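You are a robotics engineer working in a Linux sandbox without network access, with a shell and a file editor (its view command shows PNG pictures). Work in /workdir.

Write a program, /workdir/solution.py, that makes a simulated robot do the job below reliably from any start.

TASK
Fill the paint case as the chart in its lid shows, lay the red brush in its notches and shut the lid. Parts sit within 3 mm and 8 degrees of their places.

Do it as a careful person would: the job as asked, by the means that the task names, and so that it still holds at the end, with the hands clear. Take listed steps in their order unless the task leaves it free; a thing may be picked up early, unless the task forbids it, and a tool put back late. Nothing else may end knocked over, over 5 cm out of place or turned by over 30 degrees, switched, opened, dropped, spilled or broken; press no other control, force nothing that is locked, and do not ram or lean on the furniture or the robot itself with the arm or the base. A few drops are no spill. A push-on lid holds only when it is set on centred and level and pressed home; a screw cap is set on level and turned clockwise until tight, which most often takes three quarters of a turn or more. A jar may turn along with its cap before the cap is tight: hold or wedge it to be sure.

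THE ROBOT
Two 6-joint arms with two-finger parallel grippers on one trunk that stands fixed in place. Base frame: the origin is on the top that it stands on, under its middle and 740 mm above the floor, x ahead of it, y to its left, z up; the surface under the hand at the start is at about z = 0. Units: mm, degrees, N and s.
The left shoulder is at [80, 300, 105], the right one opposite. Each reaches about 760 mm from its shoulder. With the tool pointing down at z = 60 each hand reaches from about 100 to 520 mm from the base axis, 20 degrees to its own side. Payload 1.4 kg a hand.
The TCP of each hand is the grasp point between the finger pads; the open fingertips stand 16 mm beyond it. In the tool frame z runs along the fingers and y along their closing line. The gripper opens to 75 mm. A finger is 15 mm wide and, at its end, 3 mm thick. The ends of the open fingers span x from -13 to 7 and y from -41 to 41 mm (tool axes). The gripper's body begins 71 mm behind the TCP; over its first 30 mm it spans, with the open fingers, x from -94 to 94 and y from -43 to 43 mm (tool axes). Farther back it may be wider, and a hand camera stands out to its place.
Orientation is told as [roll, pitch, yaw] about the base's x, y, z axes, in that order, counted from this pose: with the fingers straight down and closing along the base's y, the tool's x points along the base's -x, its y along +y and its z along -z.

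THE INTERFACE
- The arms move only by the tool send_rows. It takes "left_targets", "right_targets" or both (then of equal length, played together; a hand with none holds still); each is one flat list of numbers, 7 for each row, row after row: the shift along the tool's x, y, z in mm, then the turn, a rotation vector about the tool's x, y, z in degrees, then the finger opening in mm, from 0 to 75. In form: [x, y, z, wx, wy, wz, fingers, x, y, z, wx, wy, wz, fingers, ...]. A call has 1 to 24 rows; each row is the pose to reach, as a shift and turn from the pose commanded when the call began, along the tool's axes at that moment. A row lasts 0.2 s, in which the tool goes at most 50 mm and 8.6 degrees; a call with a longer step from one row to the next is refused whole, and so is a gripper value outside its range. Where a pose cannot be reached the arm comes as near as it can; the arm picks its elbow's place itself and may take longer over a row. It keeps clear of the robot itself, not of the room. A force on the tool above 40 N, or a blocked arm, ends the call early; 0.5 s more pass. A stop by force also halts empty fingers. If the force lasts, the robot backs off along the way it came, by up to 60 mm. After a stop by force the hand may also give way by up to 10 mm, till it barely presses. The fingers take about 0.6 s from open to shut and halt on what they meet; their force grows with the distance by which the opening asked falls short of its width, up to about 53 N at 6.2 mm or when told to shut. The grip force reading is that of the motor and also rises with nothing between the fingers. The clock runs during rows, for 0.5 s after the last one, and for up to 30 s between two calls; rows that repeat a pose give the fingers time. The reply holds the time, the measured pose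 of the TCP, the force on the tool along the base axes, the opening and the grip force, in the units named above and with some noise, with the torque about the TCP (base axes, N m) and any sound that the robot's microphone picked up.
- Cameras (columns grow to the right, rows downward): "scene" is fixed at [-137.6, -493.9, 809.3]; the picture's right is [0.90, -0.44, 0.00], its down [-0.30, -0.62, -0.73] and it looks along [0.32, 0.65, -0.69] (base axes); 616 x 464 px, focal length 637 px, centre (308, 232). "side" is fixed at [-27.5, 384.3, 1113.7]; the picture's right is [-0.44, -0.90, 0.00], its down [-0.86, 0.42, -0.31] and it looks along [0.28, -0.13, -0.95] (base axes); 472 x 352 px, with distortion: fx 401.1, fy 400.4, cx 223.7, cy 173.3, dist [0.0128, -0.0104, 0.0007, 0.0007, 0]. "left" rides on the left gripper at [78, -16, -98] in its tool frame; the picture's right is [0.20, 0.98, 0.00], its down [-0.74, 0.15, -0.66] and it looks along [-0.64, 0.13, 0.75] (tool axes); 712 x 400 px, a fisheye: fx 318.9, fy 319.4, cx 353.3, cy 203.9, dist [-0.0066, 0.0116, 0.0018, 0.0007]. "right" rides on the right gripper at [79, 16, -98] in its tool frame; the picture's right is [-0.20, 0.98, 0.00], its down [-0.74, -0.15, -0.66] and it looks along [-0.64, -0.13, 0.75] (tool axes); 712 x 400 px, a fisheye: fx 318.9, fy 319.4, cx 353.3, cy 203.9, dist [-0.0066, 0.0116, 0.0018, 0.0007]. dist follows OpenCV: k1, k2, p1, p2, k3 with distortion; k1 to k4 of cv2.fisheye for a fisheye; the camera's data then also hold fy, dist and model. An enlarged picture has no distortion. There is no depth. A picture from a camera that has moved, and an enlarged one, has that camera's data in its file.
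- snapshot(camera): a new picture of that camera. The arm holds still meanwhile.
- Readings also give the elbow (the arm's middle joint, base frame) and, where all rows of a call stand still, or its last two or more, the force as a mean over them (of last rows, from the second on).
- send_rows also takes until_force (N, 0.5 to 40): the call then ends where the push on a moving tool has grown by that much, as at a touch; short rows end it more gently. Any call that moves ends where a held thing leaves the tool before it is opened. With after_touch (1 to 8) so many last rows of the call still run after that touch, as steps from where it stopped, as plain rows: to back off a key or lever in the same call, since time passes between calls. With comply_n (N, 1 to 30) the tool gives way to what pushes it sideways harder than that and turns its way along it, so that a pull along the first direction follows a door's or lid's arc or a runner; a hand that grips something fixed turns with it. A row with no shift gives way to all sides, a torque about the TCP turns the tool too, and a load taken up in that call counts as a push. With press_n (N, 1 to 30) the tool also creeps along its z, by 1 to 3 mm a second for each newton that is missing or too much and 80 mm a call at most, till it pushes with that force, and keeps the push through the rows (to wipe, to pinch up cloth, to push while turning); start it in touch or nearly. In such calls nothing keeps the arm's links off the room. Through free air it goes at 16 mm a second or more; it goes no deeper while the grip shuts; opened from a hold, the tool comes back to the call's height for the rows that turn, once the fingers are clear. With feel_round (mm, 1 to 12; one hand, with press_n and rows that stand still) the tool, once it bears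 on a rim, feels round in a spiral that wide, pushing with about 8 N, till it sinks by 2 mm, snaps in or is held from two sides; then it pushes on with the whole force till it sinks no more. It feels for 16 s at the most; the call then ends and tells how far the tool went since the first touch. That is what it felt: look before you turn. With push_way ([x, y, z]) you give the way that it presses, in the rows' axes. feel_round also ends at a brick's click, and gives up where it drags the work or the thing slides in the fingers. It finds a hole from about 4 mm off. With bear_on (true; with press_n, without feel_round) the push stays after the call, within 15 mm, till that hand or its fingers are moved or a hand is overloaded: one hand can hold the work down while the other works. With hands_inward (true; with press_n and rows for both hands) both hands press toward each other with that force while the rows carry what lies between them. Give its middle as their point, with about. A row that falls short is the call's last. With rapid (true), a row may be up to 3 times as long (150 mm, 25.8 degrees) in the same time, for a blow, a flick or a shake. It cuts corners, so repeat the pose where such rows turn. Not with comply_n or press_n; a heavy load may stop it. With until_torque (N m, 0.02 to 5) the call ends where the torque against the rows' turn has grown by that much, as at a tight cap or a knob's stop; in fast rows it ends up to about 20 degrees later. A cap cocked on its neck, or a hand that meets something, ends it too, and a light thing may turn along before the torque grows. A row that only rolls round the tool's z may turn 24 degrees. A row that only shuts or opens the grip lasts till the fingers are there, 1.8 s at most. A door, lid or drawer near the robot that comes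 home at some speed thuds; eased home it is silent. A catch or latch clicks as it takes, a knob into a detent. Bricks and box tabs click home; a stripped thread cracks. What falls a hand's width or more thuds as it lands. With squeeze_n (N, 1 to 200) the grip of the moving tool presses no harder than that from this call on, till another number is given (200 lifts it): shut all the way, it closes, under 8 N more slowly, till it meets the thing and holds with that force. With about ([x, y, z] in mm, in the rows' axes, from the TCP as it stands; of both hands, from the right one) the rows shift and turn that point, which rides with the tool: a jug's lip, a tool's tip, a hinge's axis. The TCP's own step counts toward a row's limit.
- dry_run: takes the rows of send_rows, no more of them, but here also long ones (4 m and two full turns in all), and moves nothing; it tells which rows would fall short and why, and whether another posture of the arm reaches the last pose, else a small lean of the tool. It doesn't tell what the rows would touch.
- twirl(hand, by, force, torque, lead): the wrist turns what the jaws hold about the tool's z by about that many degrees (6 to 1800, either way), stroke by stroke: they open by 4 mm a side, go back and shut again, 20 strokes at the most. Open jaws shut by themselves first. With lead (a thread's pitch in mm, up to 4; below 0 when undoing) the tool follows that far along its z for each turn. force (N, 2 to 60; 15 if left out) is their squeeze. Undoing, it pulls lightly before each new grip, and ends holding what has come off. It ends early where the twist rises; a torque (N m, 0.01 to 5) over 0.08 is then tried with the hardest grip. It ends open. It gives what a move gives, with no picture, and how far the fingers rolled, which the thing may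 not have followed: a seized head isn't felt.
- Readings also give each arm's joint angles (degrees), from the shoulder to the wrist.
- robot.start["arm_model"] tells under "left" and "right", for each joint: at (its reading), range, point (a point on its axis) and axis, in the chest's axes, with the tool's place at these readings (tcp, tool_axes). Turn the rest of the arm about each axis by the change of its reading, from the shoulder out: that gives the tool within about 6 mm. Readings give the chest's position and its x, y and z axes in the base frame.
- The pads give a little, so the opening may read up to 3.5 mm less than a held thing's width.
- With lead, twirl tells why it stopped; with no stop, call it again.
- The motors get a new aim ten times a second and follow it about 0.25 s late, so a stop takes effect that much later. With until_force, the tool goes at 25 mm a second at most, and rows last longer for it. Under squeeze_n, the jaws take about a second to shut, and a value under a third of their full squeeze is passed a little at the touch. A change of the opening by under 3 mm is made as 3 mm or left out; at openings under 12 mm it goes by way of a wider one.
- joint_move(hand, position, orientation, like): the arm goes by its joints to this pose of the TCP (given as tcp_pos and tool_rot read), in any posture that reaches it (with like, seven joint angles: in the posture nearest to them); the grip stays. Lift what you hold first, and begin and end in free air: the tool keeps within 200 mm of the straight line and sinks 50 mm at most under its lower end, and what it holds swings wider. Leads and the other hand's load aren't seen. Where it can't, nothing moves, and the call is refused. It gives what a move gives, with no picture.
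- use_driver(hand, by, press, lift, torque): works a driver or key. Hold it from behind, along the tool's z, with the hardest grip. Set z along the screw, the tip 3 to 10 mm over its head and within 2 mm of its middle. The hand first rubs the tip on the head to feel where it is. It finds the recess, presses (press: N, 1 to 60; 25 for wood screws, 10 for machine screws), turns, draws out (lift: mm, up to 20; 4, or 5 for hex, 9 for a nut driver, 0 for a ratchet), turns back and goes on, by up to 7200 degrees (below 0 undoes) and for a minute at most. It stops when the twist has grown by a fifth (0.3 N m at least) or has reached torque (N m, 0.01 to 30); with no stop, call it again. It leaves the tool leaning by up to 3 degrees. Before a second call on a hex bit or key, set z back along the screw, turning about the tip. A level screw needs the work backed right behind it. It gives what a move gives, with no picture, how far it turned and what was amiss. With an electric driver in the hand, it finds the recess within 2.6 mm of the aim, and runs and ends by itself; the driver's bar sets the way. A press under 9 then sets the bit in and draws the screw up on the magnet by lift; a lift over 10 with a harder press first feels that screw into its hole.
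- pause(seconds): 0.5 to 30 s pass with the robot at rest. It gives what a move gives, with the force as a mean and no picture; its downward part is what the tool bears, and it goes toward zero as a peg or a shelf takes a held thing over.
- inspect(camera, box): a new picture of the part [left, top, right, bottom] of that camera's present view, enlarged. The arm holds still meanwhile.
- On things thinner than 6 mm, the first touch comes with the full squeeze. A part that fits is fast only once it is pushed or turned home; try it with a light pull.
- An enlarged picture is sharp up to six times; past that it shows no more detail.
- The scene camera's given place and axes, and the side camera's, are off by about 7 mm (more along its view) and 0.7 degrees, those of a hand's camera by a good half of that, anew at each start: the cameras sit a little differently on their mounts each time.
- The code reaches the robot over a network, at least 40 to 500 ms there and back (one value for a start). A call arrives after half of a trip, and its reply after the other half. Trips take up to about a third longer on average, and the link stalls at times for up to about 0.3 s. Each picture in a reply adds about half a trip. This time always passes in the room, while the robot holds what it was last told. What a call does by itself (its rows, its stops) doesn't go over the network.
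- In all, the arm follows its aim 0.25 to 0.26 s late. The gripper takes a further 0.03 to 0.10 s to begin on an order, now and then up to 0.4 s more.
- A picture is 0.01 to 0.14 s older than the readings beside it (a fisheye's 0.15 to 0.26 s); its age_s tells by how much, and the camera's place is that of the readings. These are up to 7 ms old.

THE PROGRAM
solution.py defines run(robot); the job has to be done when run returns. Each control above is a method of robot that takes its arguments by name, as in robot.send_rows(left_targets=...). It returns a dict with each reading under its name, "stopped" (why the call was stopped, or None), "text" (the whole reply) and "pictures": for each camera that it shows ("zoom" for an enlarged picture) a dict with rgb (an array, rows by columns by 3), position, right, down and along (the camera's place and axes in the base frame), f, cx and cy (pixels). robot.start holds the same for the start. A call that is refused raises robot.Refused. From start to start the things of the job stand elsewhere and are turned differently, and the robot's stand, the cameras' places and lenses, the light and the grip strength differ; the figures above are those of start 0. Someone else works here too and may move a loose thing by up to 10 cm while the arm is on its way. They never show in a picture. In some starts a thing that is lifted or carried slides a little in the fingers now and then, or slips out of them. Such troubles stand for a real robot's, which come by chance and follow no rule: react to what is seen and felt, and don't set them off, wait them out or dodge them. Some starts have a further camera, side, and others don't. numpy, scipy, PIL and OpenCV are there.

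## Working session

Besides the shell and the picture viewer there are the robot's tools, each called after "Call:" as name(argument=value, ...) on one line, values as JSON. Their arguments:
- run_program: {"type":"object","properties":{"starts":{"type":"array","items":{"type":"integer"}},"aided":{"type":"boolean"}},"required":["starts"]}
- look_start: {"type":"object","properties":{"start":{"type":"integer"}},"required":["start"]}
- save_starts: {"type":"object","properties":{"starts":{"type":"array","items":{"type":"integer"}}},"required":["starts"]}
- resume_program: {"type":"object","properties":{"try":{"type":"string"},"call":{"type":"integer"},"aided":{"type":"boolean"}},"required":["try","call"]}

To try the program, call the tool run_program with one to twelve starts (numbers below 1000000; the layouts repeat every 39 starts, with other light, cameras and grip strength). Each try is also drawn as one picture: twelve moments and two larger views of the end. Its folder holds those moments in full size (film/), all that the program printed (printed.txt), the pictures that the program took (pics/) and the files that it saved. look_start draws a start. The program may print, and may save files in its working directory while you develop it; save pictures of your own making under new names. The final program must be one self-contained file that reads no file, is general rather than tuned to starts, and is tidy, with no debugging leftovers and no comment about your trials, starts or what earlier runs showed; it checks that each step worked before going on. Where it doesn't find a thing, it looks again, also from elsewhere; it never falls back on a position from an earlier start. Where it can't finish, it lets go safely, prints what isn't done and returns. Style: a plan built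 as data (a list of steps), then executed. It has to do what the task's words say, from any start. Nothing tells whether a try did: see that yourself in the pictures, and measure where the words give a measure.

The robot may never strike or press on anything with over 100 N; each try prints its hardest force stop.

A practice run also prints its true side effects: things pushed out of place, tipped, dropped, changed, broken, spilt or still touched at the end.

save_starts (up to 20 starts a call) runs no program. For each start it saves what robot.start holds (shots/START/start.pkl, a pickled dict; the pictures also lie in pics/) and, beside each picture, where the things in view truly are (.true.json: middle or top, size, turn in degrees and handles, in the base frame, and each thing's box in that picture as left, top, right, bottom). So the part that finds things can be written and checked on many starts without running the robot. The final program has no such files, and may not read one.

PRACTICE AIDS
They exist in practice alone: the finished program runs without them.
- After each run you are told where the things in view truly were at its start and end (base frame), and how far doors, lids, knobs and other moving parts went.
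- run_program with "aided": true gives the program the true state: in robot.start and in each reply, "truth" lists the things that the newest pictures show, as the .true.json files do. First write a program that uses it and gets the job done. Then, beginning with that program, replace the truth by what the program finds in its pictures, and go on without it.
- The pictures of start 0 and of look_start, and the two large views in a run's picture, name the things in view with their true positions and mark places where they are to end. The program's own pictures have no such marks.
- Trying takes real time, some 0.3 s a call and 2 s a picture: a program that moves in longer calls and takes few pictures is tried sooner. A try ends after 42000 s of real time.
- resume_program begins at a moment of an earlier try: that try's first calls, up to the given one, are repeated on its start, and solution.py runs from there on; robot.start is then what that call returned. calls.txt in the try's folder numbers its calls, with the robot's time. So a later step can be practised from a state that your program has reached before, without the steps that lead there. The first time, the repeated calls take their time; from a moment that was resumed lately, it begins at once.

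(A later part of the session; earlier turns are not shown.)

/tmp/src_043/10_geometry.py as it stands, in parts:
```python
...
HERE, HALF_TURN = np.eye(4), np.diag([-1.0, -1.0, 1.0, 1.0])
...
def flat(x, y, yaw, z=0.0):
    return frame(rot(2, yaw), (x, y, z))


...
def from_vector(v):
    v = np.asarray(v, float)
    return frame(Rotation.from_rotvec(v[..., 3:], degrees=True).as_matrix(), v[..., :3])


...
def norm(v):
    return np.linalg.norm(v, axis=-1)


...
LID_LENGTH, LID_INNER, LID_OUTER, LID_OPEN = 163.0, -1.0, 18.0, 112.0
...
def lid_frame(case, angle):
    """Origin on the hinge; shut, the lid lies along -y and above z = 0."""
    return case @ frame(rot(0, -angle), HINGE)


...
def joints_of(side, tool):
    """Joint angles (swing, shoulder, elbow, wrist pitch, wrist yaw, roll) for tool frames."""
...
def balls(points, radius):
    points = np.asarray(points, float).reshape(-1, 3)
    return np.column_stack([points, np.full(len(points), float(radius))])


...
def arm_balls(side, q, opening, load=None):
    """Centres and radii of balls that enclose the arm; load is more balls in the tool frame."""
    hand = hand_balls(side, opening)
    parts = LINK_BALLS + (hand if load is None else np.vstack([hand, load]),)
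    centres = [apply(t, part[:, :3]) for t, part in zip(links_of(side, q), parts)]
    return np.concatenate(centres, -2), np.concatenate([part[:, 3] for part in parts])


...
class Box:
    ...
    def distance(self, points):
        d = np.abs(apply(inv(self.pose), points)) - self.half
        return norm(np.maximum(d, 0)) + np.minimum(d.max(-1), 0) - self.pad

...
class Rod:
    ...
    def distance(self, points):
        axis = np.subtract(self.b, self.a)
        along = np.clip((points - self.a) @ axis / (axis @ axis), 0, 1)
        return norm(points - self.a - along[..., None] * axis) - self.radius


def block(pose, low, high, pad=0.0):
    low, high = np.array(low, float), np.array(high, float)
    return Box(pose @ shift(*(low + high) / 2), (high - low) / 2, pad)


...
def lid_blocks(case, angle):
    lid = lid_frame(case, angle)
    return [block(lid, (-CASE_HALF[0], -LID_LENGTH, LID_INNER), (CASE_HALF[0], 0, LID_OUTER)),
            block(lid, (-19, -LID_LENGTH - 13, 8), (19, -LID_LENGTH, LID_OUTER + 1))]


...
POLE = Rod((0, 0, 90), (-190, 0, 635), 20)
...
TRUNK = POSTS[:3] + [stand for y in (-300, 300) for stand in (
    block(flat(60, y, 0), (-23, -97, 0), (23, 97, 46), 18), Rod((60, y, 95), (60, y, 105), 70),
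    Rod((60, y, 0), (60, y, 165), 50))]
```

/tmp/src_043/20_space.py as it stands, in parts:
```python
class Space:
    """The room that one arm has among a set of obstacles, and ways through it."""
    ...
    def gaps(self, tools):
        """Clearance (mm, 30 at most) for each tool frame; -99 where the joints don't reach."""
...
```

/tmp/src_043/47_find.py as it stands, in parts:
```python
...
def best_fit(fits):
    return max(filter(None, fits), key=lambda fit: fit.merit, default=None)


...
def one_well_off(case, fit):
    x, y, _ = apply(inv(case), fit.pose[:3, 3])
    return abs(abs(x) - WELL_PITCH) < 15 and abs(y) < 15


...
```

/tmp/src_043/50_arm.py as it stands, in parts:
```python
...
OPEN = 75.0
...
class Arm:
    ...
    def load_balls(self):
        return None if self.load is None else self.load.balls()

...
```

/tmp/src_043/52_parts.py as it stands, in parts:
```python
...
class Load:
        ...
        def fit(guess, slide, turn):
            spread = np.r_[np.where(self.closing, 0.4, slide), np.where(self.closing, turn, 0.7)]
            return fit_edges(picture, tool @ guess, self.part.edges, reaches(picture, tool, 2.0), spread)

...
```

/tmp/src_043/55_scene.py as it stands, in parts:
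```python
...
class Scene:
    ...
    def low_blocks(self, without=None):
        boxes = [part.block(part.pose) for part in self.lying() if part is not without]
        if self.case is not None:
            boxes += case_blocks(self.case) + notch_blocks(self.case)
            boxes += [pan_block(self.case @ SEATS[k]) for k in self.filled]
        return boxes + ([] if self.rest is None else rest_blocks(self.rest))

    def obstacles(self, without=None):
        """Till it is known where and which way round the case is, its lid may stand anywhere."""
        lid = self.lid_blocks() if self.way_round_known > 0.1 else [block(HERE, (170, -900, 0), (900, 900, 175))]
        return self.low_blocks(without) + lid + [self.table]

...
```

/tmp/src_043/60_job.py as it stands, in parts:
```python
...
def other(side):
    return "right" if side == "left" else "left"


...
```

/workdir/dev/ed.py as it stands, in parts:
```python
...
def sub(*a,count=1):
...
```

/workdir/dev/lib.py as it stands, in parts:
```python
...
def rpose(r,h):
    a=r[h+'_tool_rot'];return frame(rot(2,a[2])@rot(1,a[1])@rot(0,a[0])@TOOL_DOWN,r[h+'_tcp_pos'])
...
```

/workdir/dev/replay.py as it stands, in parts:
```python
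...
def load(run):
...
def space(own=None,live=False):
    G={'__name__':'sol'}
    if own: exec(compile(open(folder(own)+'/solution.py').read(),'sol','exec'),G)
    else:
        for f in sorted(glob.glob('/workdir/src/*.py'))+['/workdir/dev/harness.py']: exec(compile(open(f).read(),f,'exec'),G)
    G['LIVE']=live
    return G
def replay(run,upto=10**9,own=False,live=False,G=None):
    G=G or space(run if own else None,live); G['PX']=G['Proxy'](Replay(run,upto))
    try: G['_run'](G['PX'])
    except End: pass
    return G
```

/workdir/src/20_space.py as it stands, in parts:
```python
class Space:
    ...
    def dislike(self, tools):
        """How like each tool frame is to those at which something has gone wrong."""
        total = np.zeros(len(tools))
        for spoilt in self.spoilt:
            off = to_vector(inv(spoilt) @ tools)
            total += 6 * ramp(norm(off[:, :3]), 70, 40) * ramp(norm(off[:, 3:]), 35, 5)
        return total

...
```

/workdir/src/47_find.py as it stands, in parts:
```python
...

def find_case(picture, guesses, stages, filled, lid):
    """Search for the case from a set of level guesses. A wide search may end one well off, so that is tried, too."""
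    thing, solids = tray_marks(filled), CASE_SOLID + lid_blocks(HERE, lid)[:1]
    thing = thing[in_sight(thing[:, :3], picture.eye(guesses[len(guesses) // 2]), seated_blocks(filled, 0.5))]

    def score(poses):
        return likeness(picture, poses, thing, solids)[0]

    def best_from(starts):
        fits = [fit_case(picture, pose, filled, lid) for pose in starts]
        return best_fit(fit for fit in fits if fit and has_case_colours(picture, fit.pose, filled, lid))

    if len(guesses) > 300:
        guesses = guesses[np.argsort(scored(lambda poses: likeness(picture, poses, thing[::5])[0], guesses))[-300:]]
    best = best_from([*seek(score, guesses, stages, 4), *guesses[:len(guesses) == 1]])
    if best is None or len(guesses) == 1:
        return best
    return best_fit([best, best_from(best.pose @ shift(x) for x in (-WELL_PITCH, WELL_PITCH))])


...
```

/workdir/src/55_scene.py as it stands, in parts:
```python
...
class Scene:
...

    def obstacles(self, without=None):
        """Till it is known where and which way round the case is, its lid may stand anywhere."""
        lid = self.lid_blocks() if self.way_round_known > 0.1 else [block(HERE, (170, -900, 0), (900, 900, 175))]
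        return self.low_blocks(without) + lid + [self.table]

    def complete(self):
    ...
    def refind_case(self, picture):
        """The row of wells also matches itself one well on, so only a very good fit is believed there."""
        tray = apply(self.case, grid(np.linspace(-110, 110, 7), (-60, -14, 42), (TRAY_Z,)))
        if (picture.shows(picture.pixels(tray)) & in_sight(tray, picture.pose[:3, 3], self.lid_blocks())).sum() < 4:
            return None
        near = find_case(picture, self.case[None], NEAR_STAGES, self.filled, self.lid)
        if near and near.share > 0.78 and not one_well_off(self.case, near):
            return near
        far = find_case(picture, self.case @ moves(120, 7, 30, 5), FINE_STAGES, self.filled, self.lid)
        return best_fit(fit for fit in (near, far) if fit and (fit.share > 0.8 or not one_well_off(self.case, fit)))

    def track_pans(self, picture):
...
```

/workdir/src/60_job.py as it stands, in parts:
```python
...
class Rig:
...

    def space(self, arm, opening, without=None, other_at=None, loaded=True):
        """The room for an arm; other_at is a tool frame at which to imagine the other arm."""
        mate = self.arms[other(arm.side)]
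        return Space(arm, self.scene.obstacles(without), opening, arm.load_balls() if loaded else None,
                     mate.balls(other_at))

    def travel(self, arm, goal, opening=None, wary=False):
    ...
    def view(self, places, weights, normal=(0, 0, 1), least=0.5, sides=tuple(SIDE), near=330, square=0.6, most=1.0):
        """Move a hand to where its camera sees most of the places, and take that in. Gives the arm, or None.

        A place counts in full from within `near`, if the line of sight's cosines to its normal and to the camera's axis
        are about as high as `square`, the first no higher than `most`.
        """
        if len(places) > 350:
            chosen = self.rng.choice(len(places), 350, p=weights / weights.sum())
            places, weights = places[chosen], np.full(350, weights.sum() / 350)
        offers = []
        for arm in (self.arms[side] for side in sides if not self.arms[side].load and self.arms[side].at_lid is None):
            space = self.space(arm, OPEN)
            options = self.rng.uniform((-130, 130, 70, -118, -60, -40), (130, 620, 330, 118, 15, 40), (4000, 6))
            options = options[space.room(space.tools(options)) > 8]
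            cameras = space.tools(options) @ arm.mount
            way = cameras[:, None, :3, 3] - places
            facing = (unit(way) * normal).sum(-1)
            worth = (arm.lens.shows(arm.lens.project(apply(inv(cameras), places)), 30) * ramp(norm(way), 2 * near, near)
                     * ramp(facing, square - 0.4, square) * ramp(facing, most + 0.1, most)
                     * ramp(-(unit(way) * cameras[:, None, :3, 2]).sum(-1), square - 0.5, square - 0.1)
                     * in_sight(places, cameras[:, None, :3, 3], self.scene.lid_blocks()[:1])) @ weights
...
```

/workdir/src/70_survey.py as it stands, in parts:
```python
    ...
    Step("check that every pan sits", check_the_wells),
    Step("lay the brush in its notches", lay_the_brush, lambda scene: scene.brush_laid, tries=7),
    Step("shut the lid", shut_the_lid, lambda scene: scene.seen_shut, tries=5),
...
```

```bash
cd /workdir; cat > dev/t60.py <<'E'
import sys; sys.path.insert(0,'/workdir/dev')
from replay import *
G=space(None,False)
Scene=G['Scene']; orig=G['find_case']
np.set_printoptions(precision=1,suppress=True,linewidth=190)
def fc(picture,guesses,stages,filled,lid):
    f=orig(picture,guesses,stages,filled,lid)
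    k=G['PX'].k if hasattr(G['PX'],'k') else None
    if 'RIG' in G and G['RIG'].scene.case is not None and N[0]>=0:
        c=G['RIG'].scene.case
        print('find',len(guesses),None if f is None else (round(f.share,2),G['to_vector'](G['inv'](c)@f.pose)), 'case',c[:2,3],round(G['yaw_of'](c),1),'doubt',round(G['RIG'].scene.case_doubt,1))
    return f
N=[0]
G['find_case']=fc
replay('43_269',29,G=G)
E
OMP_NUM_THREADS=1 timeout 550 python dev/t60.py 2>&1 | tail -22; sed -n 1,60p dev/harness.py
```

```text
find 1 None case [309.2 105.4] -130.1 doubt 37.8
find 14937 (np.float32(0.72), array([ 65.4, -38. ,   2.2,  -0.8,   0. ,   0.4])) case [309.2 105.4] -130.1 doubt 37.8
find 1 None case [309.2 105.4] -130.1 doubt 37.8
find 1 None case [309.2 105.4] -130.1 doubt 37.8
find 14937 (np.float32(0.72), array([30.1,  0.7, -3.1,  0.6,  0.7,  2.1])) case [309.2 105.4] -130.1 doubt 37.8
find 1 (np.float32(1.0), array([-0.1,  0.1, -8. , -0.5,  1.2,  0. ])) case [309.2 105.4] -130.1 doubt 37.8
find 1 (np.float32(0.93), array([  3. ,  24.8,  -2.4,   0.6,  -3.7, 179.2])) case [309.2 105.4] -130.1 doubt 37.8
find 1 (np.float32(0.98), array([ 2.4, -3.9, -3.8, -0.1,  0.6, -0.3])) case [309.2 105.4] -130.1 doubt 37.8
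find 1 None case [304.6 106. ] -130.3 doubt 37.6
find 14937 (np.float32(0.72), array([ 64.5, -36. ,   2.9,  -0.7,  -0.1,   0.4])) case [304.6 106. ] -130.3 doubt 37.6
find 1 None case [304.6 106. ] -130.3 doubt 37.6
find 14937 (np.float32(0.92), array([ 46.7, -21.8,  -4. ,  -0.1,  -0.6,  -0.4])) case [304.6 106. ] -130.3 doubt 37.6
find 1 None case [304.6 106. ] -130.3 doubt 37.6
find 14937 (np.float32(0.77), array([31.5, -1.2,  3.3,  0.5, -1.2,  1.6])) case [304.6 106. ] -130.3 doubt 37.6
let both hands sight the case: stopped in row 18 (right hand): the force on the tool passed its limit at 50 N (the readings are from after the stop); the commanded pose is now the measured one
find 1 None case [304.6 106. ] -130.3 doubt 37.6
find 14937 (np.float32(0.76), array([27.9, -0.8,  0.3, -0.1, -0.2,  2.1])) case [304.6 106. ] -130.3 doubt 37.6
find 1 (np.float32(0.82), array([ 14.8, -19.8,  11.7,   0.6,   3.7,   2.6])) case [304.6 106. ] -130.3 doubt 37.6
find 1 (np.float32(0.78), array([-5.1, 22.3,  5.2,  0.7, -1.5,  0.2])) case [265.7  93.1] -128.1 doubt 21.7
find 14937 (np.float32(0.78), array([-5.1, 22.3,  5.2,  0.7, -1.5,  0.2])) case [265.7  93.1] -128.1 doubt 21.7


# ---- development harness (not part of the solution) ----
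import pickle, time, traceback, sys
np.set_printoptions(precision=1, suppress=True, linewidth=200)
class Proxy:
    def __init__(s, robot):
        s._r = robot; s.Refused = robot.Refused; s.log = []; s.npic = 0; s.t0 = time.time(); s.clock = 0; s.inside = 0
        s.start = robot.start
        if 'left' not in s.start.get('pictures', {}):
            s.start = dict(robot.send_rows(left_targets=[0, 0, 0, 0, 0, 0, 75] * 5, right_targets=[0, 0, 0, 0, 0, 0, 75] * 5)); pics = {}
            for c in ('scene', 'side', 'left', 'right'):
                with suppress(robot.Refused): pics.update(robot.snapshot(camera=c)['pictures'])
            s.start['pictures'] = pics
        s._note('start', {}, s.start)
    def _note(s, name, kw, r):
        s.log.append((name, kw, {k: ({c: {a: b for a, b in p.items() if a != 'rgb'} for c, p in v.items()} if k == 'pictures' else v) for k, v in r.items() if k != 'text' or r.get('stopped')}))
        s.npic += bool(r.get('pictures')); s.clock = r.get('clock', s.clock)
        if r.get('truth') and r.get('pictures'): s.now = r['truth']
        if r.get('stopped'): dbg('STOP', name, r['stopped'][:200])
        for l in r.get('text', '').split('\n'):
            if 'sound' in l or 'heard' in l: dbg('SOUND', l[:150])
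    def __getattr__(s, name):
        def call(**kw):
            t = time.time(); r = getattr(s._r, name)(**kw); s.inside += time.time() - t; s._note(name, kw, r); return r
        return call
PX = None; DBG = []; DEPTH = [0]
def dbg(*a):
    DBG.append('[%d p%d t%d] ' % ((len(PX.log) - 1, PX.npic - 1, PX.clock) if PX else (0, 0, 0)) + ' ' * DEPTH[0] + ' '.join(str(x) for x in a))
    if globals().get('LIVE'): print(DBG[-1])
def wrapm(cls, name, after):
    f = getattr(cls, name) if not isinstance(cls, dict) else cls[name]
    def g(*a, **k):
        r = f(*a, **k); after(r, *a, **k); return r
    if isinstance(cls, dict): cls[name] = g
    else: setattr(cls, name, g)
def short(x):
    if isinstance(x, np.ndarray) and x.shape == (4, 4): return '(%.0f %.0f %.0f y%.0f t%.0f)' % (*x[:3, 3], yaw_of(x), min(tilt_of(x), 180 - tilt_of(x)))
    if isinstance(x, Arm): return x.side
    if isinstance(x, (Pan, Brush)): return x.NAME + short(x.pose)
    if isinstance(x, Move): return 'Move(%.1f %s w%.0f %s ->%s)' % (x.rating, x.arm.side, x.grip.width, short(x.grip.tool), short(x.goal))
    if isinstance(x, Fork): return 'Fork(%s %d,%d f%d %s>%s end %d r%.0f)' % (x.arm.side, *x.brink[:2, 3], x.flip, x.first, x.last, x.end, x.rating)
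    if isinstance(x, Step): return x.name
    if isinstance(x, (int, str, bool)) or x is None: return str(x)
    if isinstance(x, float): return '%.1f' % x
    if isinstance(x, (list, tuple)): return '[%s%s]' % (' '.join(short(v) for v in x[:2]), ' +%d' % (len(x) - 2) if len(x) > 2 else '')
    return ''
def trace(cls, name):
    if name not in (cls if isinstance(cls, dict) else vars(cls)): return
    f = getattr(cls, name) if not isinstance(cls, dict) else cls[name]
    def g(*a, **k):
        dbg(name, *filter(None, [short(v) for v in (*a, *k.values())])); DEPTH[0] += 1; t = time.process_time(); n = len(DBG)
        try:
            r = f(*a, **k)
            note = ('= ' + short(r) if r is not None else '') + (' (%.0fs cpu)' % (time.process_time() - t) if time.process_time() - t > 3 and len(DBG) == n else '')
            if len(DBG) == n: DBG[-1] += ' ' + note
            elif r is not None and short(r): dbg(note)
            return r
        except Exception as e:
            if not getattr(e, 'told', 0): dbg('!!', type(e).__name__, e); e.told = 1
```

```bash
cd /workdir; cat > dev/t61.py <<'E'
from lib import *
from replay import load
L=load('43_269')
tr=L[22][2]['truth']
print([ (t.get('name'),t.get('middle') or t.get('top'),t.get('turn')) for t in tr if 'pan' not in t.get('name','')] if isinstance(tr,list) else tr)
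r=L[23][2]
case=[t for t in tr if 'case' in t['name']][0]
print(case)
E
cd dev; OMP_NUM_THREADS=1 python t61.py | cut -c1-900; sed -n 60,110p harness.py | cut -c1-260
```

```text
[('paint case', None, None), ('watercolour brush', None, None), ('brush rest', None, None), ('paint case lid', None, None)]
{'name': 'paint case', 'centre': [282.0, 85.0, 9.0], 'size': [244.0, 164.0, 18.0], 'yaw': -131.0, 'tilt': 0, 'foot_top_z': [0.0, 18.0]}
            if not getattr(e, 'told', 0): dbg('!!', type(e).__name__, e); e.told = 1
            raise
        finally: DEPTH[0] -= 1
    if isinstance(cls, dict): cls[name] = g
    else: setattr(cls, name, g)
def terr(pose, name):
    T = [t for t in getattr(PX, 'now', []) if t['name'] == name]
    if pose is None or not T: return None
    t = min(T, key=lambda t: norm(pose[:2, 3] - t['centre'][:2]))
    return int(norm(pose[:2, 3] - t['centre'][:2])), int(round(wrap(yaw_of(pose) - t['yaw'], 180 if name == 'paint pan' else 360)))
def _took(r, sc, picture, arm=None):
    dbg('pic', arm.side if arm else 'fixed', 'case', None if r is None else ('%.2f' % r.share, terr(r.pose, 'paint case')), 'pans', len(sc.pans), 'as', len(sc.assignment()), 'chart', sum(map(bool, sc.swatches)), 'brush', terr(sc.brush.pose, 'watercolour brush'
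wrapm(Scene, 'take_in', _took)
for _n in ('attempt pick set_down put_aside seat_pan confirm_seat confirm_brush lay_in_notches move_aside clear_behind_lid best_hold look_round ease_lid_down take_lid turn_lid leave_lid_open steady let_go ' + globals().get('MORE', '')).split(): trace(globals()
for _n in 'view look_again scan_fixed travel look_where_it_fell'.split(): trace(Rig, _n)
wrapm(Rig, '__init__', lambda r, rig, robot: globals().__setitem__('RIG', rig))
_run = run
def run(robot):
    global PX
    PX = Proxy(robot)
    try: _run(PX)
    except Exception: traceback.print_exc(file=sys.stdout); dbg(traceback.format_exc())
    finally:
        print('calls', len(PX.log), 'pics', PX.npic, 'clock', PX.clock, 'real %.0f' % (time.time() - PX.t0), 'robot %.0f' % PX.inside)
        if not globals().get('LIVE'):
            pickle.dump(PX.log, open('log.pkl', 'wb')); open('dbg.txt', 'w').write('\n'.join(DBG) + '\n')
```

```bash
cd /workdir/dev; cat > t61.py <<'E'
from lib import *
from replay import load
L=load('43_269')
case=flat(282,85,-131)
r=L[23][2]
for off in (np.zeros(6),np.array([-2,.4,.8,2.3,1.4,.7])):
    q=joints_of('right',rpose(r,'right'))+off
    c,rad=arm_balls('right',q,75)
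    lid=np.min([b.distance(c)-rad for b in lid_blocks(case,LID_OPEN)],0)
    ql=joints_of('left',rpose(r,'left'))+np.array([-1,0,.1,.2,.3,2.3]); cl,rl=arm_balls('left',ql,75)
    print('lid',lid.min(),c[lid.argmin()],lid.argmin(),len(lid),'left',(norm(c[:,None]-cl)-rl-rad[:,None]).min(),'trunk',min((b.distance(c[12:])-rad[12:]).min() for b in TRUNK+[POLE]))
print(r['right_tcp_pos'],r['right_ft_force'], lid_frame(case,LID_OPEN)[:3,3])
# the commanded rows
T=rpose(L[22][2],'right'); rows=np.reshape(L[23][1]['right_targets'],(-1,7))
for k in range(12,len(rows)):
    tool=T@from_vector(rows[k,:6]); q=joints_of('right',tool)+off; c,rad=arm_balls('right',q,75)
    print(k+1,tool[:3,3],np.min([b.distance(c)-rad for b in lid_blocks(case,LID_OPEN)]).round(1),np.min([b.distance(arm_balls('right',q-off,75)[0])-rad for b in lid_blocks(flat(304.6,106,-130.3),LID_OPEN)]).round(1))
E
OMP_NUM_THREADS=1 python t61.py | cut -c1-300
```

```text
lid 3.2456605372309753 [ 308.49 -103.98  161.25] 78 151 left 98.6584149541359 trunk 156.88392032263806
lid 12.537314474748763 [ 297.42 -102.52  167.09] 94 151 left 100.85773409957736 trunk 147.5194806728788
[272.2, -125.7, 168.5] [-0.1, -0.1, 0.6] [343.89  31.2   12.  ]Traceback (most recent call last):
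  File "/workdir/dev/t61.py", line 14, in <module>
    T=rpose(L[22][2],'right'); rows=np.reshape(L[23][1]['right_targets'],(-1,7))
  File "/workdir/dev/lib.py", line 7, in rpose
    a=r[h+'_tool_rot'];return frame(rot(2,a[2])@rot(1,a[1])@rot(0,a[0])@TOOL_DOWN,r[h+'_tcp_pos'])
      ~^^^^^^^^^^^^^^^
KeyError: 'right_tool_rot'
```

```bash
cd /workdir; grep -n "brush_aim\|brush_drift" src/*.py; sed -n 270,295p src/62_carry.py; sed -n 395,485p src/62_carry.py; grep -n "def doubt" -A8 src/30_picture.py; cat dev/ed.py
```

```text
src/55_scene.py:19:        self.brush_aim, self.brush_drift = 0.0, 0.0
src/62_carry.py:445:    scene.brush_aim, height = -0.75 * scene.brush_drift, 14.0
src/62_carry.py:446:    goal = shift(scene.brush_aim) @ approach(rig, arm, BRUSH_GOALS)
src/62_carry.py:482:        scene.brush_drift = np.clip(along - scene.brush_aim, -8, 8)
    set_down(rig, move.arm, move.goal)


# ---------------------------------------------------------------------------
# Putting parts into the case
# ---------------------------------------------------------------------------

def measure_case(rig, arm, picture):
    """The case's frame as this hand sees it in a close picture."""
    scene = rig.scene
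    fit = (find_case(picture, scene.case[None], NEAR_STAGES, scene.filled, scene.lid)
           or fit_case(picture, scene.case, scene.filled, scene.lid))
    if fit is None or one_well_off(scene.case, fit):
        raise Moved("the case")
    arm.learn(picture, fit, is_case=True)
    scene.place_case(fit.pose, 4.0)
    return fit.pose


def approach(rig, arm, goals):
    """Bring the held part over the one of the goals (in the case's frame) that suits its grip, and give that goal."""
    scene, held = rig.scene, arm.load.held
    rig.park(rig.arms[other(arm.side)])
    ratings = rate_stops(rig.space(arm, arm.width + 3, loaded=False), shift(z=2) @ scene.case @ goals @ inv(held), 0)
    if ratings.max() == -np.inf:
        raise Awkward(f"the {arm.load.part.NAME} cannot be put in as it is held")

def seat_pan(rig, arm, well):
    if approach(rig, arm, well_goals(well))[0, 0] < 0:
        arm.load.gripped = arm.load.gripped @ HALF_TURN
    seating = Seating(rig, arm, well)
    for wiggle in (0.0, 2.0, -2.0, 3.0):
        seating.hover()
        if seating.slide() and seating.sink(wiggle):
            break
        arm.move(shift(z=14) @ arm.tool, pace=0.5)
    else:
        raise Awkward("the pan did not go into its well")
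    part = arm.load.part
    let_go(rig, arm, release_opening(PAN[np.abs(arm.load.held[1, :2]).argmax()]))
    confirm_seat(rig, arm, part, well)


def lodged_in_view(picture, case, filled, but):
    """For each filled well that a picture shows sharp, whole and aslant, the frame of its pan or None."""
    tops = {k: apply(case @ SEATS[k], loop(*PAN[:2] / 2, PAN[2], 4)) for k in filled if k not in but}
    return {k: find_lodged_pan(picture, case, SEATS[k], filled[k].colour) for k, top in tops.items()
            if picture.shows(picture.pixels(top)).mean() > 0.9 and picture.sharpness(top).mean() > 2.1
            and 0.55 < unit(picture.eye(case @ SEATS[k]))[2] < ASLANT + 0.1}


def confirm_seat(rig, arm, pan, well):
    """See that the pan sits in its well, and that those beside it still do."""
    scene = rig.scene
    scene.seat(pan, well)
    picture = arm.look(apply(scene.case, SEATS[well, :3, 3]), 190)
    try:
        case = measure_case(rig, arm, picture)
    except Moved:
        scene.unseat(well, SEATS[well])
        raise
    poses = lodged_in_view(picture, case, scene.filled, but=[well])
    poses[well] = find_lodged_pan(picture, case, SEATS[well], pan.colour)
    if poses[well] is None:
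        scene.lose(scene.filled.pop(well), scene.case @ SEATS[well])
    for k, pose in poses.items():
        dbg('lodged', k, None if pose is None else to_vector(inv(SEATS[k]) @ pose))  #D
        if pose is not None and not sits(pose, SEATS[k]):
            scene.unseat(k, pose)
    if well not in scene.filled:
        raise Setback("the pan does not sit in its well")


def lay_in_notches(rig, arm):
    """A camera that looks along the brush misjudges it lengthwise, so a second laying aims off against the first."""
    scene, brush = rig.scene, arm.load.part
    scene.brush_aim, height = -0.75 * scene.brush_drift, 14.0
    goal = shift(scene.brush_aim) @ approach(rig, arm, BRUSH_GOALS)
    for _ in range(8):
        place = measure_case(rig, arm, look_at_load(arm)) @ goal
        off = inv(place) @ arm.tool @ arm.load.held
        ends = apply(off, [(-NOTCH_X, 0, 0), (NOTCH_X, 0, 0)])
        dbg('brush off', to_vector(off), 'held', to_vector(arm.load.held)[:3])  #D
        if abs(off[0, 3]) < 1.2 and np.abs(ends[:, 1]).max() < 1.5 and np.ptp(ends[:, 2]) < 2.5 and off[2, 3] < 11:
            break
        upright = frame(rot(0, np.degrees(np.arctan2(off[2, 1], off[2, 2]))), (0, 0, height))
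        settle_load(rig, arm, place @ upright @ inv(place @ off) @ arm.aim)
        height = 8.5
    arm.lower(arm.load.held[:3, 3], (place[:3, 3] + 0.5 * place[:3, 2]) @ place[:3, 2], place[:3, 2])
    let_go(rig, arm, release_opening(2 * BRUSH_RADIUS))
    brush.pose = scene.case @ goal
    confirm_brush(rig, arm)


def confirm_brush(rig, arm):
    scene, brush = rig.scene, rig.scene.brush
    picture = arm.look(brush.pose[:3, 3], 260)
    fit = brush.locate(picture)
    if fit is None:
        scene.lose(brush, brush.pose)
        raise Setback("the brush is not seen in its notches")
    seen, hidden = inv(picture.pose) @ fit.pose, picture.hidden.copy()
    picture.hide(apply(seen, brush_block(HERE, 1.0).corners()))
    case, picture.hidden = measure_case(rig, arm, picture), hidden
    free = inv(case) @ picture.pose @ seen
    lowered = inv(case) @ picture.at_height(case @ free, (case @ BRUSH_GOALS[0])[2, 3])
    fit = fit_brush(picture, case @ level(lowered, LAID_Z), 3.0, 0.3)
    laid = free if fit is None else inv(case) @ fit.pose
    brush.pose = scene.case @ level(laid, LAID_Z)
    dbg('laid', to_vector(free), to_vector(laid))  #D
    along, across, above = laid[:3, 3] - (0, NOTCH_Y, LAID_Z)
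    in_notches = abs(across) < 2.2 and abs(above) < 4 and abs(yaw_of(laid)) < 3 and tilt_of(laid) < 3.5
    if in_notches:
        scene.brush_drift = np.clip(along - scene.brush_aim, -8, 8)
    scene.brush_laid = in_notches and np.hypot(along, across) < 2.2
    if not scene.brush_laid:
        raise Setback("the brush does not lie right in its notches")
133:    def doubt(self, points):
134-        """How far off (mm) a point on the table may be placed by this picture."""
135-        way = self.pose[:3, 3] - points
136-        return 3 + self.slack + self.skew * norm(way) ** 2 / np.maximum(way[..., 2], 1)
137-
138-    def eye(self, pose):
139-        """The camera's place in the frame of a thing."""
140-        return (inv(pose) @ self.pose)[..., :3, 3]
141-
"""from ed import sub; sub(old, new): replaces in whichever src file (or the given path) holds old"""
import glob
def sub(*a,count=1):
    old,new=a[-2:]
    files=[a[0]] if len(a)==3 and a[0].startswith('/') else sorted(glob.glob('/workdir/src/*.py'))
    n=sum(open(p).read().count(old) for p in files)
    assert n==count,(n,old[:80])
    for p in files:
        s=open(p).read()
        if old in s: open(p,'w').write(s.replace(old,new))
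```

```bash
cd /workdir/dev; cat > /tmp/e1.py <<'E'
from ed import sub
sub("        self.brush_aim, self.brush_drift = 0.0, 0.0\n","        self.brush_aim, self.brush_drifts = 0.0, []\n")
sub("so a second laying aims off against the first.","so each laying aims off against the last ones.")
sub("scene.brush_aim, height = -0.75 * scene.brush_drift, 14.0","scene.brush_aim, height = -sum(scene.brush_drifts) / (len(scene.brush_drifts) + 0.5), 14.0")
sub("scene.brush_drift = np.clip(along - scene.brush_aim, -8, 8)","scene.brush_drifts.append(np.clip(along - scene.brush_aim, -8, 8))")
sub("lambda scene: scene.brush_laid, tries=7)","lambda scene: scene.brush_laid, tries=9)")
sub('''        """The row of wells also matches itself one well on, so only a very good fit is believed there."""
''','''        """The row of wells also matches itself one well off a well-known place; only a very good fit counts there."""
''')
sub('''        return best_fit(fit for fit in (near, far) if fit and (fit.share > 0.8 or not one_well_off(self.case, fit)))
''','''        least = 0.8 if self.case_doubt < 18 else 0.0
        return best_fit(fit for fit in (near, far) if fit and (fit.share > least or not one_well_off(self.case, fit)))
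''')
sub('''    def obstacles(self, without=None):
        """Till it is known where and which way round the case is, its lid may stand anywhere."""
        lid = self.lid_blocks() if self.way_round_known > 0.1 else [block(HERE, (170, -900, 0), (900, 900, 175))]
        return self.low_blocks(without) + lid + [self.table]
''','''    def obstacles(self, without=None, lid_margin=0.0):
        """Till it is known where and which way round the case is, its lid may stand anywhere."""
        lid = ([Box(box.pose, box.half, lid_margin) for box in self.lid_blocks()] if self.way_round_known > 0.1
               else [block(HERE, (170, -900, 0), (900, 900, 175))])
        return self.low_blocks(without) + lid + [self.table]
''')
sub('''    def space(self, arm, opening, without=None, other_at=None, loaded=True):
        """The room for an arm; other_at is a tool frame at which to imagine the other arm."""
        mate = self.arms[other(arm.side)]
        return Space(arm, self.scene.obstacles(without), opening, arm.load_balls() if loaded else None,
                     mate.balls(other_at))
''','''    def space(self, arm, opening, without=None, other_at=None, loaded=True, lid_margin=0.0):
        """The room for an arm; other_at is a tool frame at which to imagine the other arm."""
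        mate = self.arms[other(arm.side)]
        return Space(arm, self.scene.obstacles(without, lid_margin), opening, arm.load_balls() if loaded else None,
                     mate.balls(other_at))
''')
sub('''        are about as high as `square`, the first no higher than `most`.
''','''        are about as high as `square`, the first no higher than `most`. A hand that has not seen the case itself keeps
        well away from the lid.
''')
sub('''            space = self.space(arm, OPEN)
            options =''','''            space = self.space(arm, OPEN, lid_margin=0.0 if arm.side in self.reckoning.sighted else 30.0)
            options =''')
E
PYTHONPATH=. python /tmp/e1.py; cd ..; awk 'length>120{print FILENAME": "FNR}' src/*.py; cat dev/allfake.sh; sed -n 1,200p dev/fake.py | head -150
```

```text
src/47_find.py: 204
src/52_parts.py: 219
src/62_carry.py: 157
src/62_carry.py: 345
#!/bin/bash
cd /workdir/dev; export OMP_NUM_THREADS=1 OPENBLAS_NUM_THREADS=1
python fake.py "$@" $(seq 0 2 38) > /tmp/a.txt 2>&1 & python fake.py "$@" $(seq 1 2 38) > /tmp/b.txt 2>&1; wait
"""Whole plan on a kinematic fake robot with oracle perception: fake.py [-v] [seed=S] layouts"""
import oracle as O, lib, sys, time, collections
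from lib import *
G=vars(lib); TUMBLE='-t' in sys.argv; V='-v' in sys.argv; SEED=([int(a[5:]) for a in sys.argv if a.startswith('seed=')]+[0])[0]
COL=np.array([(1,.9,.1),(1,.5,.1),(.9,.1,.1),(1,.5,.7),(.5,.1,.7),(.1,.2,.9),(.1,.7,.7),(.1,.7,.1),(.4,.22,.1),(.45,.45,.45),(.03,.03,.03),(1,1,1)])
class Fake:
    class Refused(Exception): pass
    def __init__(s,rig):
        s.rig=rig; s.T={k:a.read.copy() for k,a in rig.arms.items()}; s.w={k:75. for k in SIDE}; s.gw=0; s.calls=0; s.rows=0; s.worst=collections.defaultdict(lambda:(99,'')); s.where=''
    def note(s,k,v):
        if v<s.worst[k][0]: s.worst[k]=(round(float(v),1),s.where+':'+'/'.join(f.f_code.co_name for f in frames()))
    def send_rows(s,left_targets=None,right_targets=None,**o):
        side='left' if left_targets else 'right'; R=np.reshape(left_targets or right_targets,(-1,7)); s.calls+=1; s.rows+=len(R)
        T=np.concatenate([[s.T[side]],s.T[side]@from_vector(R[:,:6])]); d=to_vector(inv(T[:-1])@T[1:])
        if norm(d[:,:3]).max()>50 or norm(d[:,3:]).max()>8.6: raise s.Refused('long row')
        arm=s.rig.arms[side]; sc=s.rig.scene; mate=s.rig.arms[other(side)]; q=joints_of(side,T[1:]); s.note('room',joint_room(q).min())
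        w=R[-1,6] if R[-1,6]>0 else s.gw-1
        c,r=arm_balls(side,q,w,arm.load_balls())
        for f in frames():
            if f.f_code.co_name in('take_lid','turn_lid','leave_lid_open','ease_lid_down'): break
        else: s.note('lid',min((b.distance(c)-r).min() for b in sc.lid_blocks()))
        s.note('table',(sc.table.distance(c)-r).min()); s.note('z',(c[...,2]-r).min())
        outer=len(LINK_BALLS[0])+len(LINK_BALLS[1])-1
        s.note('trunk',min((b.distance(c)-r)[:,outer:].min() for b in TRUNK))
        n,z=mate.balls(); s.note('other',(norm(c[::3,:,None]-n)-z-r[:,None]).min())
        own=s.part if not arm.load else None
        if not arm.load: s.note('low',min((b.distance(c)-r).min() for b in sc.low_blocks(own)))
        s.T[side]=T[-1]; s.w[side]=w; out={'stopped':None}
        for k in SIDE:
            out[k+'_tcp_pos']=s.T[k][:3,3]; out[k+'_tool_rot']=Rotation.from_matrix(s.T[k][:3,:3]@TOOL_DOWN).as_euler('xyz',degrees=True); out[k+'_width']=s.w[k]
        return out
def frames():
    f=sys._getframe(3); out=[]
    while f and len(out)<4:
        if f.f_code.co_name not in('play','g','frames','note','send_rows'): out.append(f)
        f=f.f_back
    return out
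def glance(rig,arm):
    sc=rig.scene
    if sc.lid<70 and rig.hidden: sc.pans.append(rig.hidden.pop())
    sc.seen_shut|=sc.lid==0; sc.table.unseen*=0.7
    return None,None
Rig.glance=glance; Rig.scan_fixed=lambda r:None
G.update(look_closely=lambda rig,arm,p:p.pose,look_at_load=lambda a,*b:setattr(a.load,"held",a.load.gripped),measure_case=lambda rig,a,p:rig.scene.case,feels_lid=lambda a:True,
  confirm_seat=lambda rig,a,p,w:rig.scene.seat(p,w),confirm_brush=lambda rig,a:setattr(rig.scene,'brush_laid',True))
def slide(s):
    s.arm.move(s.aim_for(s.posed(0.2,s.DIP))); s.measure(); return True
Seating.slide=slide
EV=[]
def hook(name,note):
    f=G[name]
    def g(*a,**k):
        note(*a,**k); return f(*a,**k)
    G[name]=g
def npick(rig,part,move,*a):
    rig.robot.gw=move.grip.width; rig.robot.part=part; rig.robot.where=part.NAME+str(part.pose[:2,3].astype(int))
    if V: print('  pick',move.arm.side,part.NAME,part.pose[:2,3].astype(int),'%.0f'%move.rating,move.grip.width,'%.1f'%move.grip.liking,'->',move.goal[:3,3].astype(int))
hook('pick',npick); hook('set_down',lambda *a:EV.append('via')); hook('take_lid',lambda rig,f:EV.append('lid(%s %d %d)'%(f.arm.side[0],f.brink[0,3],f.end)))
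G['print']=lambda *a:(EV.append('!'+str(a[0])),V and print(*a))
if __name__=='__main__':
  for n in [int(a) for a in sys.argv[1:] if a.isdigit()]:
    rig=O.oracle(n); sc=rig.scene; rig.rng=np.random.default_rng(SEED); rig.hidden=[]; t=time.time(); EV.clear(); r=np.random.default_rng(n+SEED)
    if n==37: sc.pans.append(Pan(flat(150,420,20),3))
    if len(sc.pans)<12: rig.hidden=[Pan(sc.case@flat(r.uniform(-95,95),r.uniform(126,150),r.uniform(0,180)),3)]
    for k,p in enumerate(sc.pans+rig.hidden): p.readings=[(5,COL[k])]; sc.swatches[k]=[(1,COL[k])]
    if TUMBLE:
        for p in sc.pans[::2]: p.pose=p.pose@STANCES[r.integers(1,6)]
        for p in sc.pans[1:4:2]: p.pose=sc.case@flat(r.uniform(-100,100),r.uniform(-50,50),r.uniform(0,360),TRAY_Z)@STANCES[r.integers(0,3)]
    for a in rig.arms.values():
        a.take_readings(rig.robot.start); a.sent=a.read
    rig.robot=Fake(rig); rig.robot.part=None; rig.reckoning.sighted=set(SIDE)
    for a in rig.arms.values(): a.robot=rig.robot
    left=[s.name for s in execute(rig,[s for s in PLAN[1:] if s.do is not check_the_wells]) if s.done]; execute(rig,[Step('back',withdraw)])
    E=collections.Counter(EV)
    print(n,'OK' if not left else 'LEFT '+left[0],'%.0fs'%(time.time()-t),rig.robot.calls,'; '.join(k+('*%d'%v if v>1 else '') for k,v in E.items()),
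      {k:v for k,v in rig.robot.worst.items() if v[0]<{'room':1,'z':0,'low':-0.5}.get(k,1)},flush=True)
```

```bash
cd /workdir/dev; cat > /tmp/e1.py <<'E'
from ed import sub
sub('''        are about as high as `square`, the first no higher than `most`. A hand that has not seen the case itself keeps
        well away from the lid.
''','''        are about as high as `square`, the first no higher than `most`.
''')
sub('''            space = self.space(arm, OPEN, lid_margin=0.0 if arm.side in self.reckoning.sighted else 30.0)
''','''            space = self.space(arm, OPEN, lid_margin=self.lid_margin(arm))
''')
sub('''    def travel(self, arm, goal, opening=None, wary=False):
''','''    def lid_margin(self, arm):
        """A hand that has not seen the case itself keeps well away from the lid, as far as it has room to."""
        return 0.0 if arm.side in self.reckoning.sighted else max(self.space(arm, OPEN).gaps(arm.aim)[0], 0.0)

    def travel(self, arm, goal, opening=None, wary=False):
''')
E
PYTHONPATH=. python /tmp/e1.py; cd ..; for x in "47_find.py 204" "52_parts.py 219" "62_carry.py 157" "62_carry.py 345"; do set -- $x; sed -n ${2}p src/$1 | tail -c 30; done; cat dev/oracle.py | head -60
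```

```text
nt, colour) > 3 else None  #D
gripped) @ slipped.pose))  #D
arpness(fit.pose[:3, 3]))  #D
held)[:3], 'sunk' * sunk)  #D
"""A Rig set up from the truth of a saved start, for planner tests."""
from lib import *
from summ import truth
def world(n):
    T=truth(n);c=[t for t in T if t['name']=='paint case'][0]
    case=flat(*c['centre'][:2],c['yaw'])@shift(0,-2)
    pans=[flat(*t['centre'][:2],t['yaw']) for t in T if t['name']=='paint pan']
    lf=[t for t in T if t['name']=='leaflet']
    b=[t for t in T if t['name']=='watercolour brush'][0]
    return case,pans,flat(*lf[0]['centre'][:2],lf[0]['yaw']) if lf else None,flat(*b['centre'][:2],b['yaw'],18)
def oracle(n):
    s=pickle.load(open(f'/workdir/shots/{n}/start.pkl','rb'))
    class R: start=s
    rig=Rig(R); sc=rig.scene; case,pans,lf,brush=world(n)
    sc.case,sc.case_doubt=case,3; sc.way_round_known=1; sc.pans=[Pan(p,3,[(1,np.ones(3))]) for p in pans]; sc.brush=Brush(brush,3); sc.rest=level(brush)
    C=Table.CELLS; T=flat(320,{17:-26,22:-26,9:-128}.get(n,case[1,3]),0)
    if n in(2,33,35): T=flat(*{2:(283,88),33:(335,140),35:(320,110)}[n],-45)
    if n in(11,19,18,37): T=shift(-35)@T
    if lf is None: lf=T@flat(285,370,-90)
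    L=apply(inv(lf),C.reshape(-1,3)).reshape(C.shape); U=apply(inv(T),C.reshape(-1,3)).reshape(C.shape)
    bare=(abs(U[...,0])<395)&(abs(U[...,1])<595)&~((abs(L[...,0])<215)&(L[...,1]>-101))
    sc.table.bare=bare; sc.table.unseen=0.3*~bare; sc.update_table()
    rig.reckoning.state*=0
    for a in rig.arms.values():
        a.read=a.sent=rig.berth(a)
    return rig
```

```bash
cd /workdir/dev; OMP_NUM_THREADS=1 timeout 500 python fake.py 17 35 2>&1 | cut -c1-250; cd ..; dev/build.sh dev; cat dev/build.sh; python -c "import ast;ast.parse(open('solution.py').read())"
```

```text
17 OK 38s 261 via*5; lid(l 104 -4) {'z': (-1.0, 'pan[ 485 -286]:move/lower/set_down/put_aside')}
35 OK 75s 269 lid(l -90 55); via*4; lid(l -90 -4) {'z': (-1.0, 'pan[-118  -24]:move/lower/set_down/put_aside'), 'low': (-2.7, 'pan[410 182]:move/let_go/seat_pan/fill_well')}
#!/bin/bash
# build.sh            -> final solution (lines ending in #D are dropped) ; build.sh dev [extra files] -> with harness
cd /workdir
if [ "$1" = dev ]; then shift; cat src/*.py "$@" dev/harness.py > solution.py; else cat src/*.py | grep -v '#D$' > solution.py; fi
python -c "import ast;ast.parse(open('/workdir/solution.py').read())"
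```

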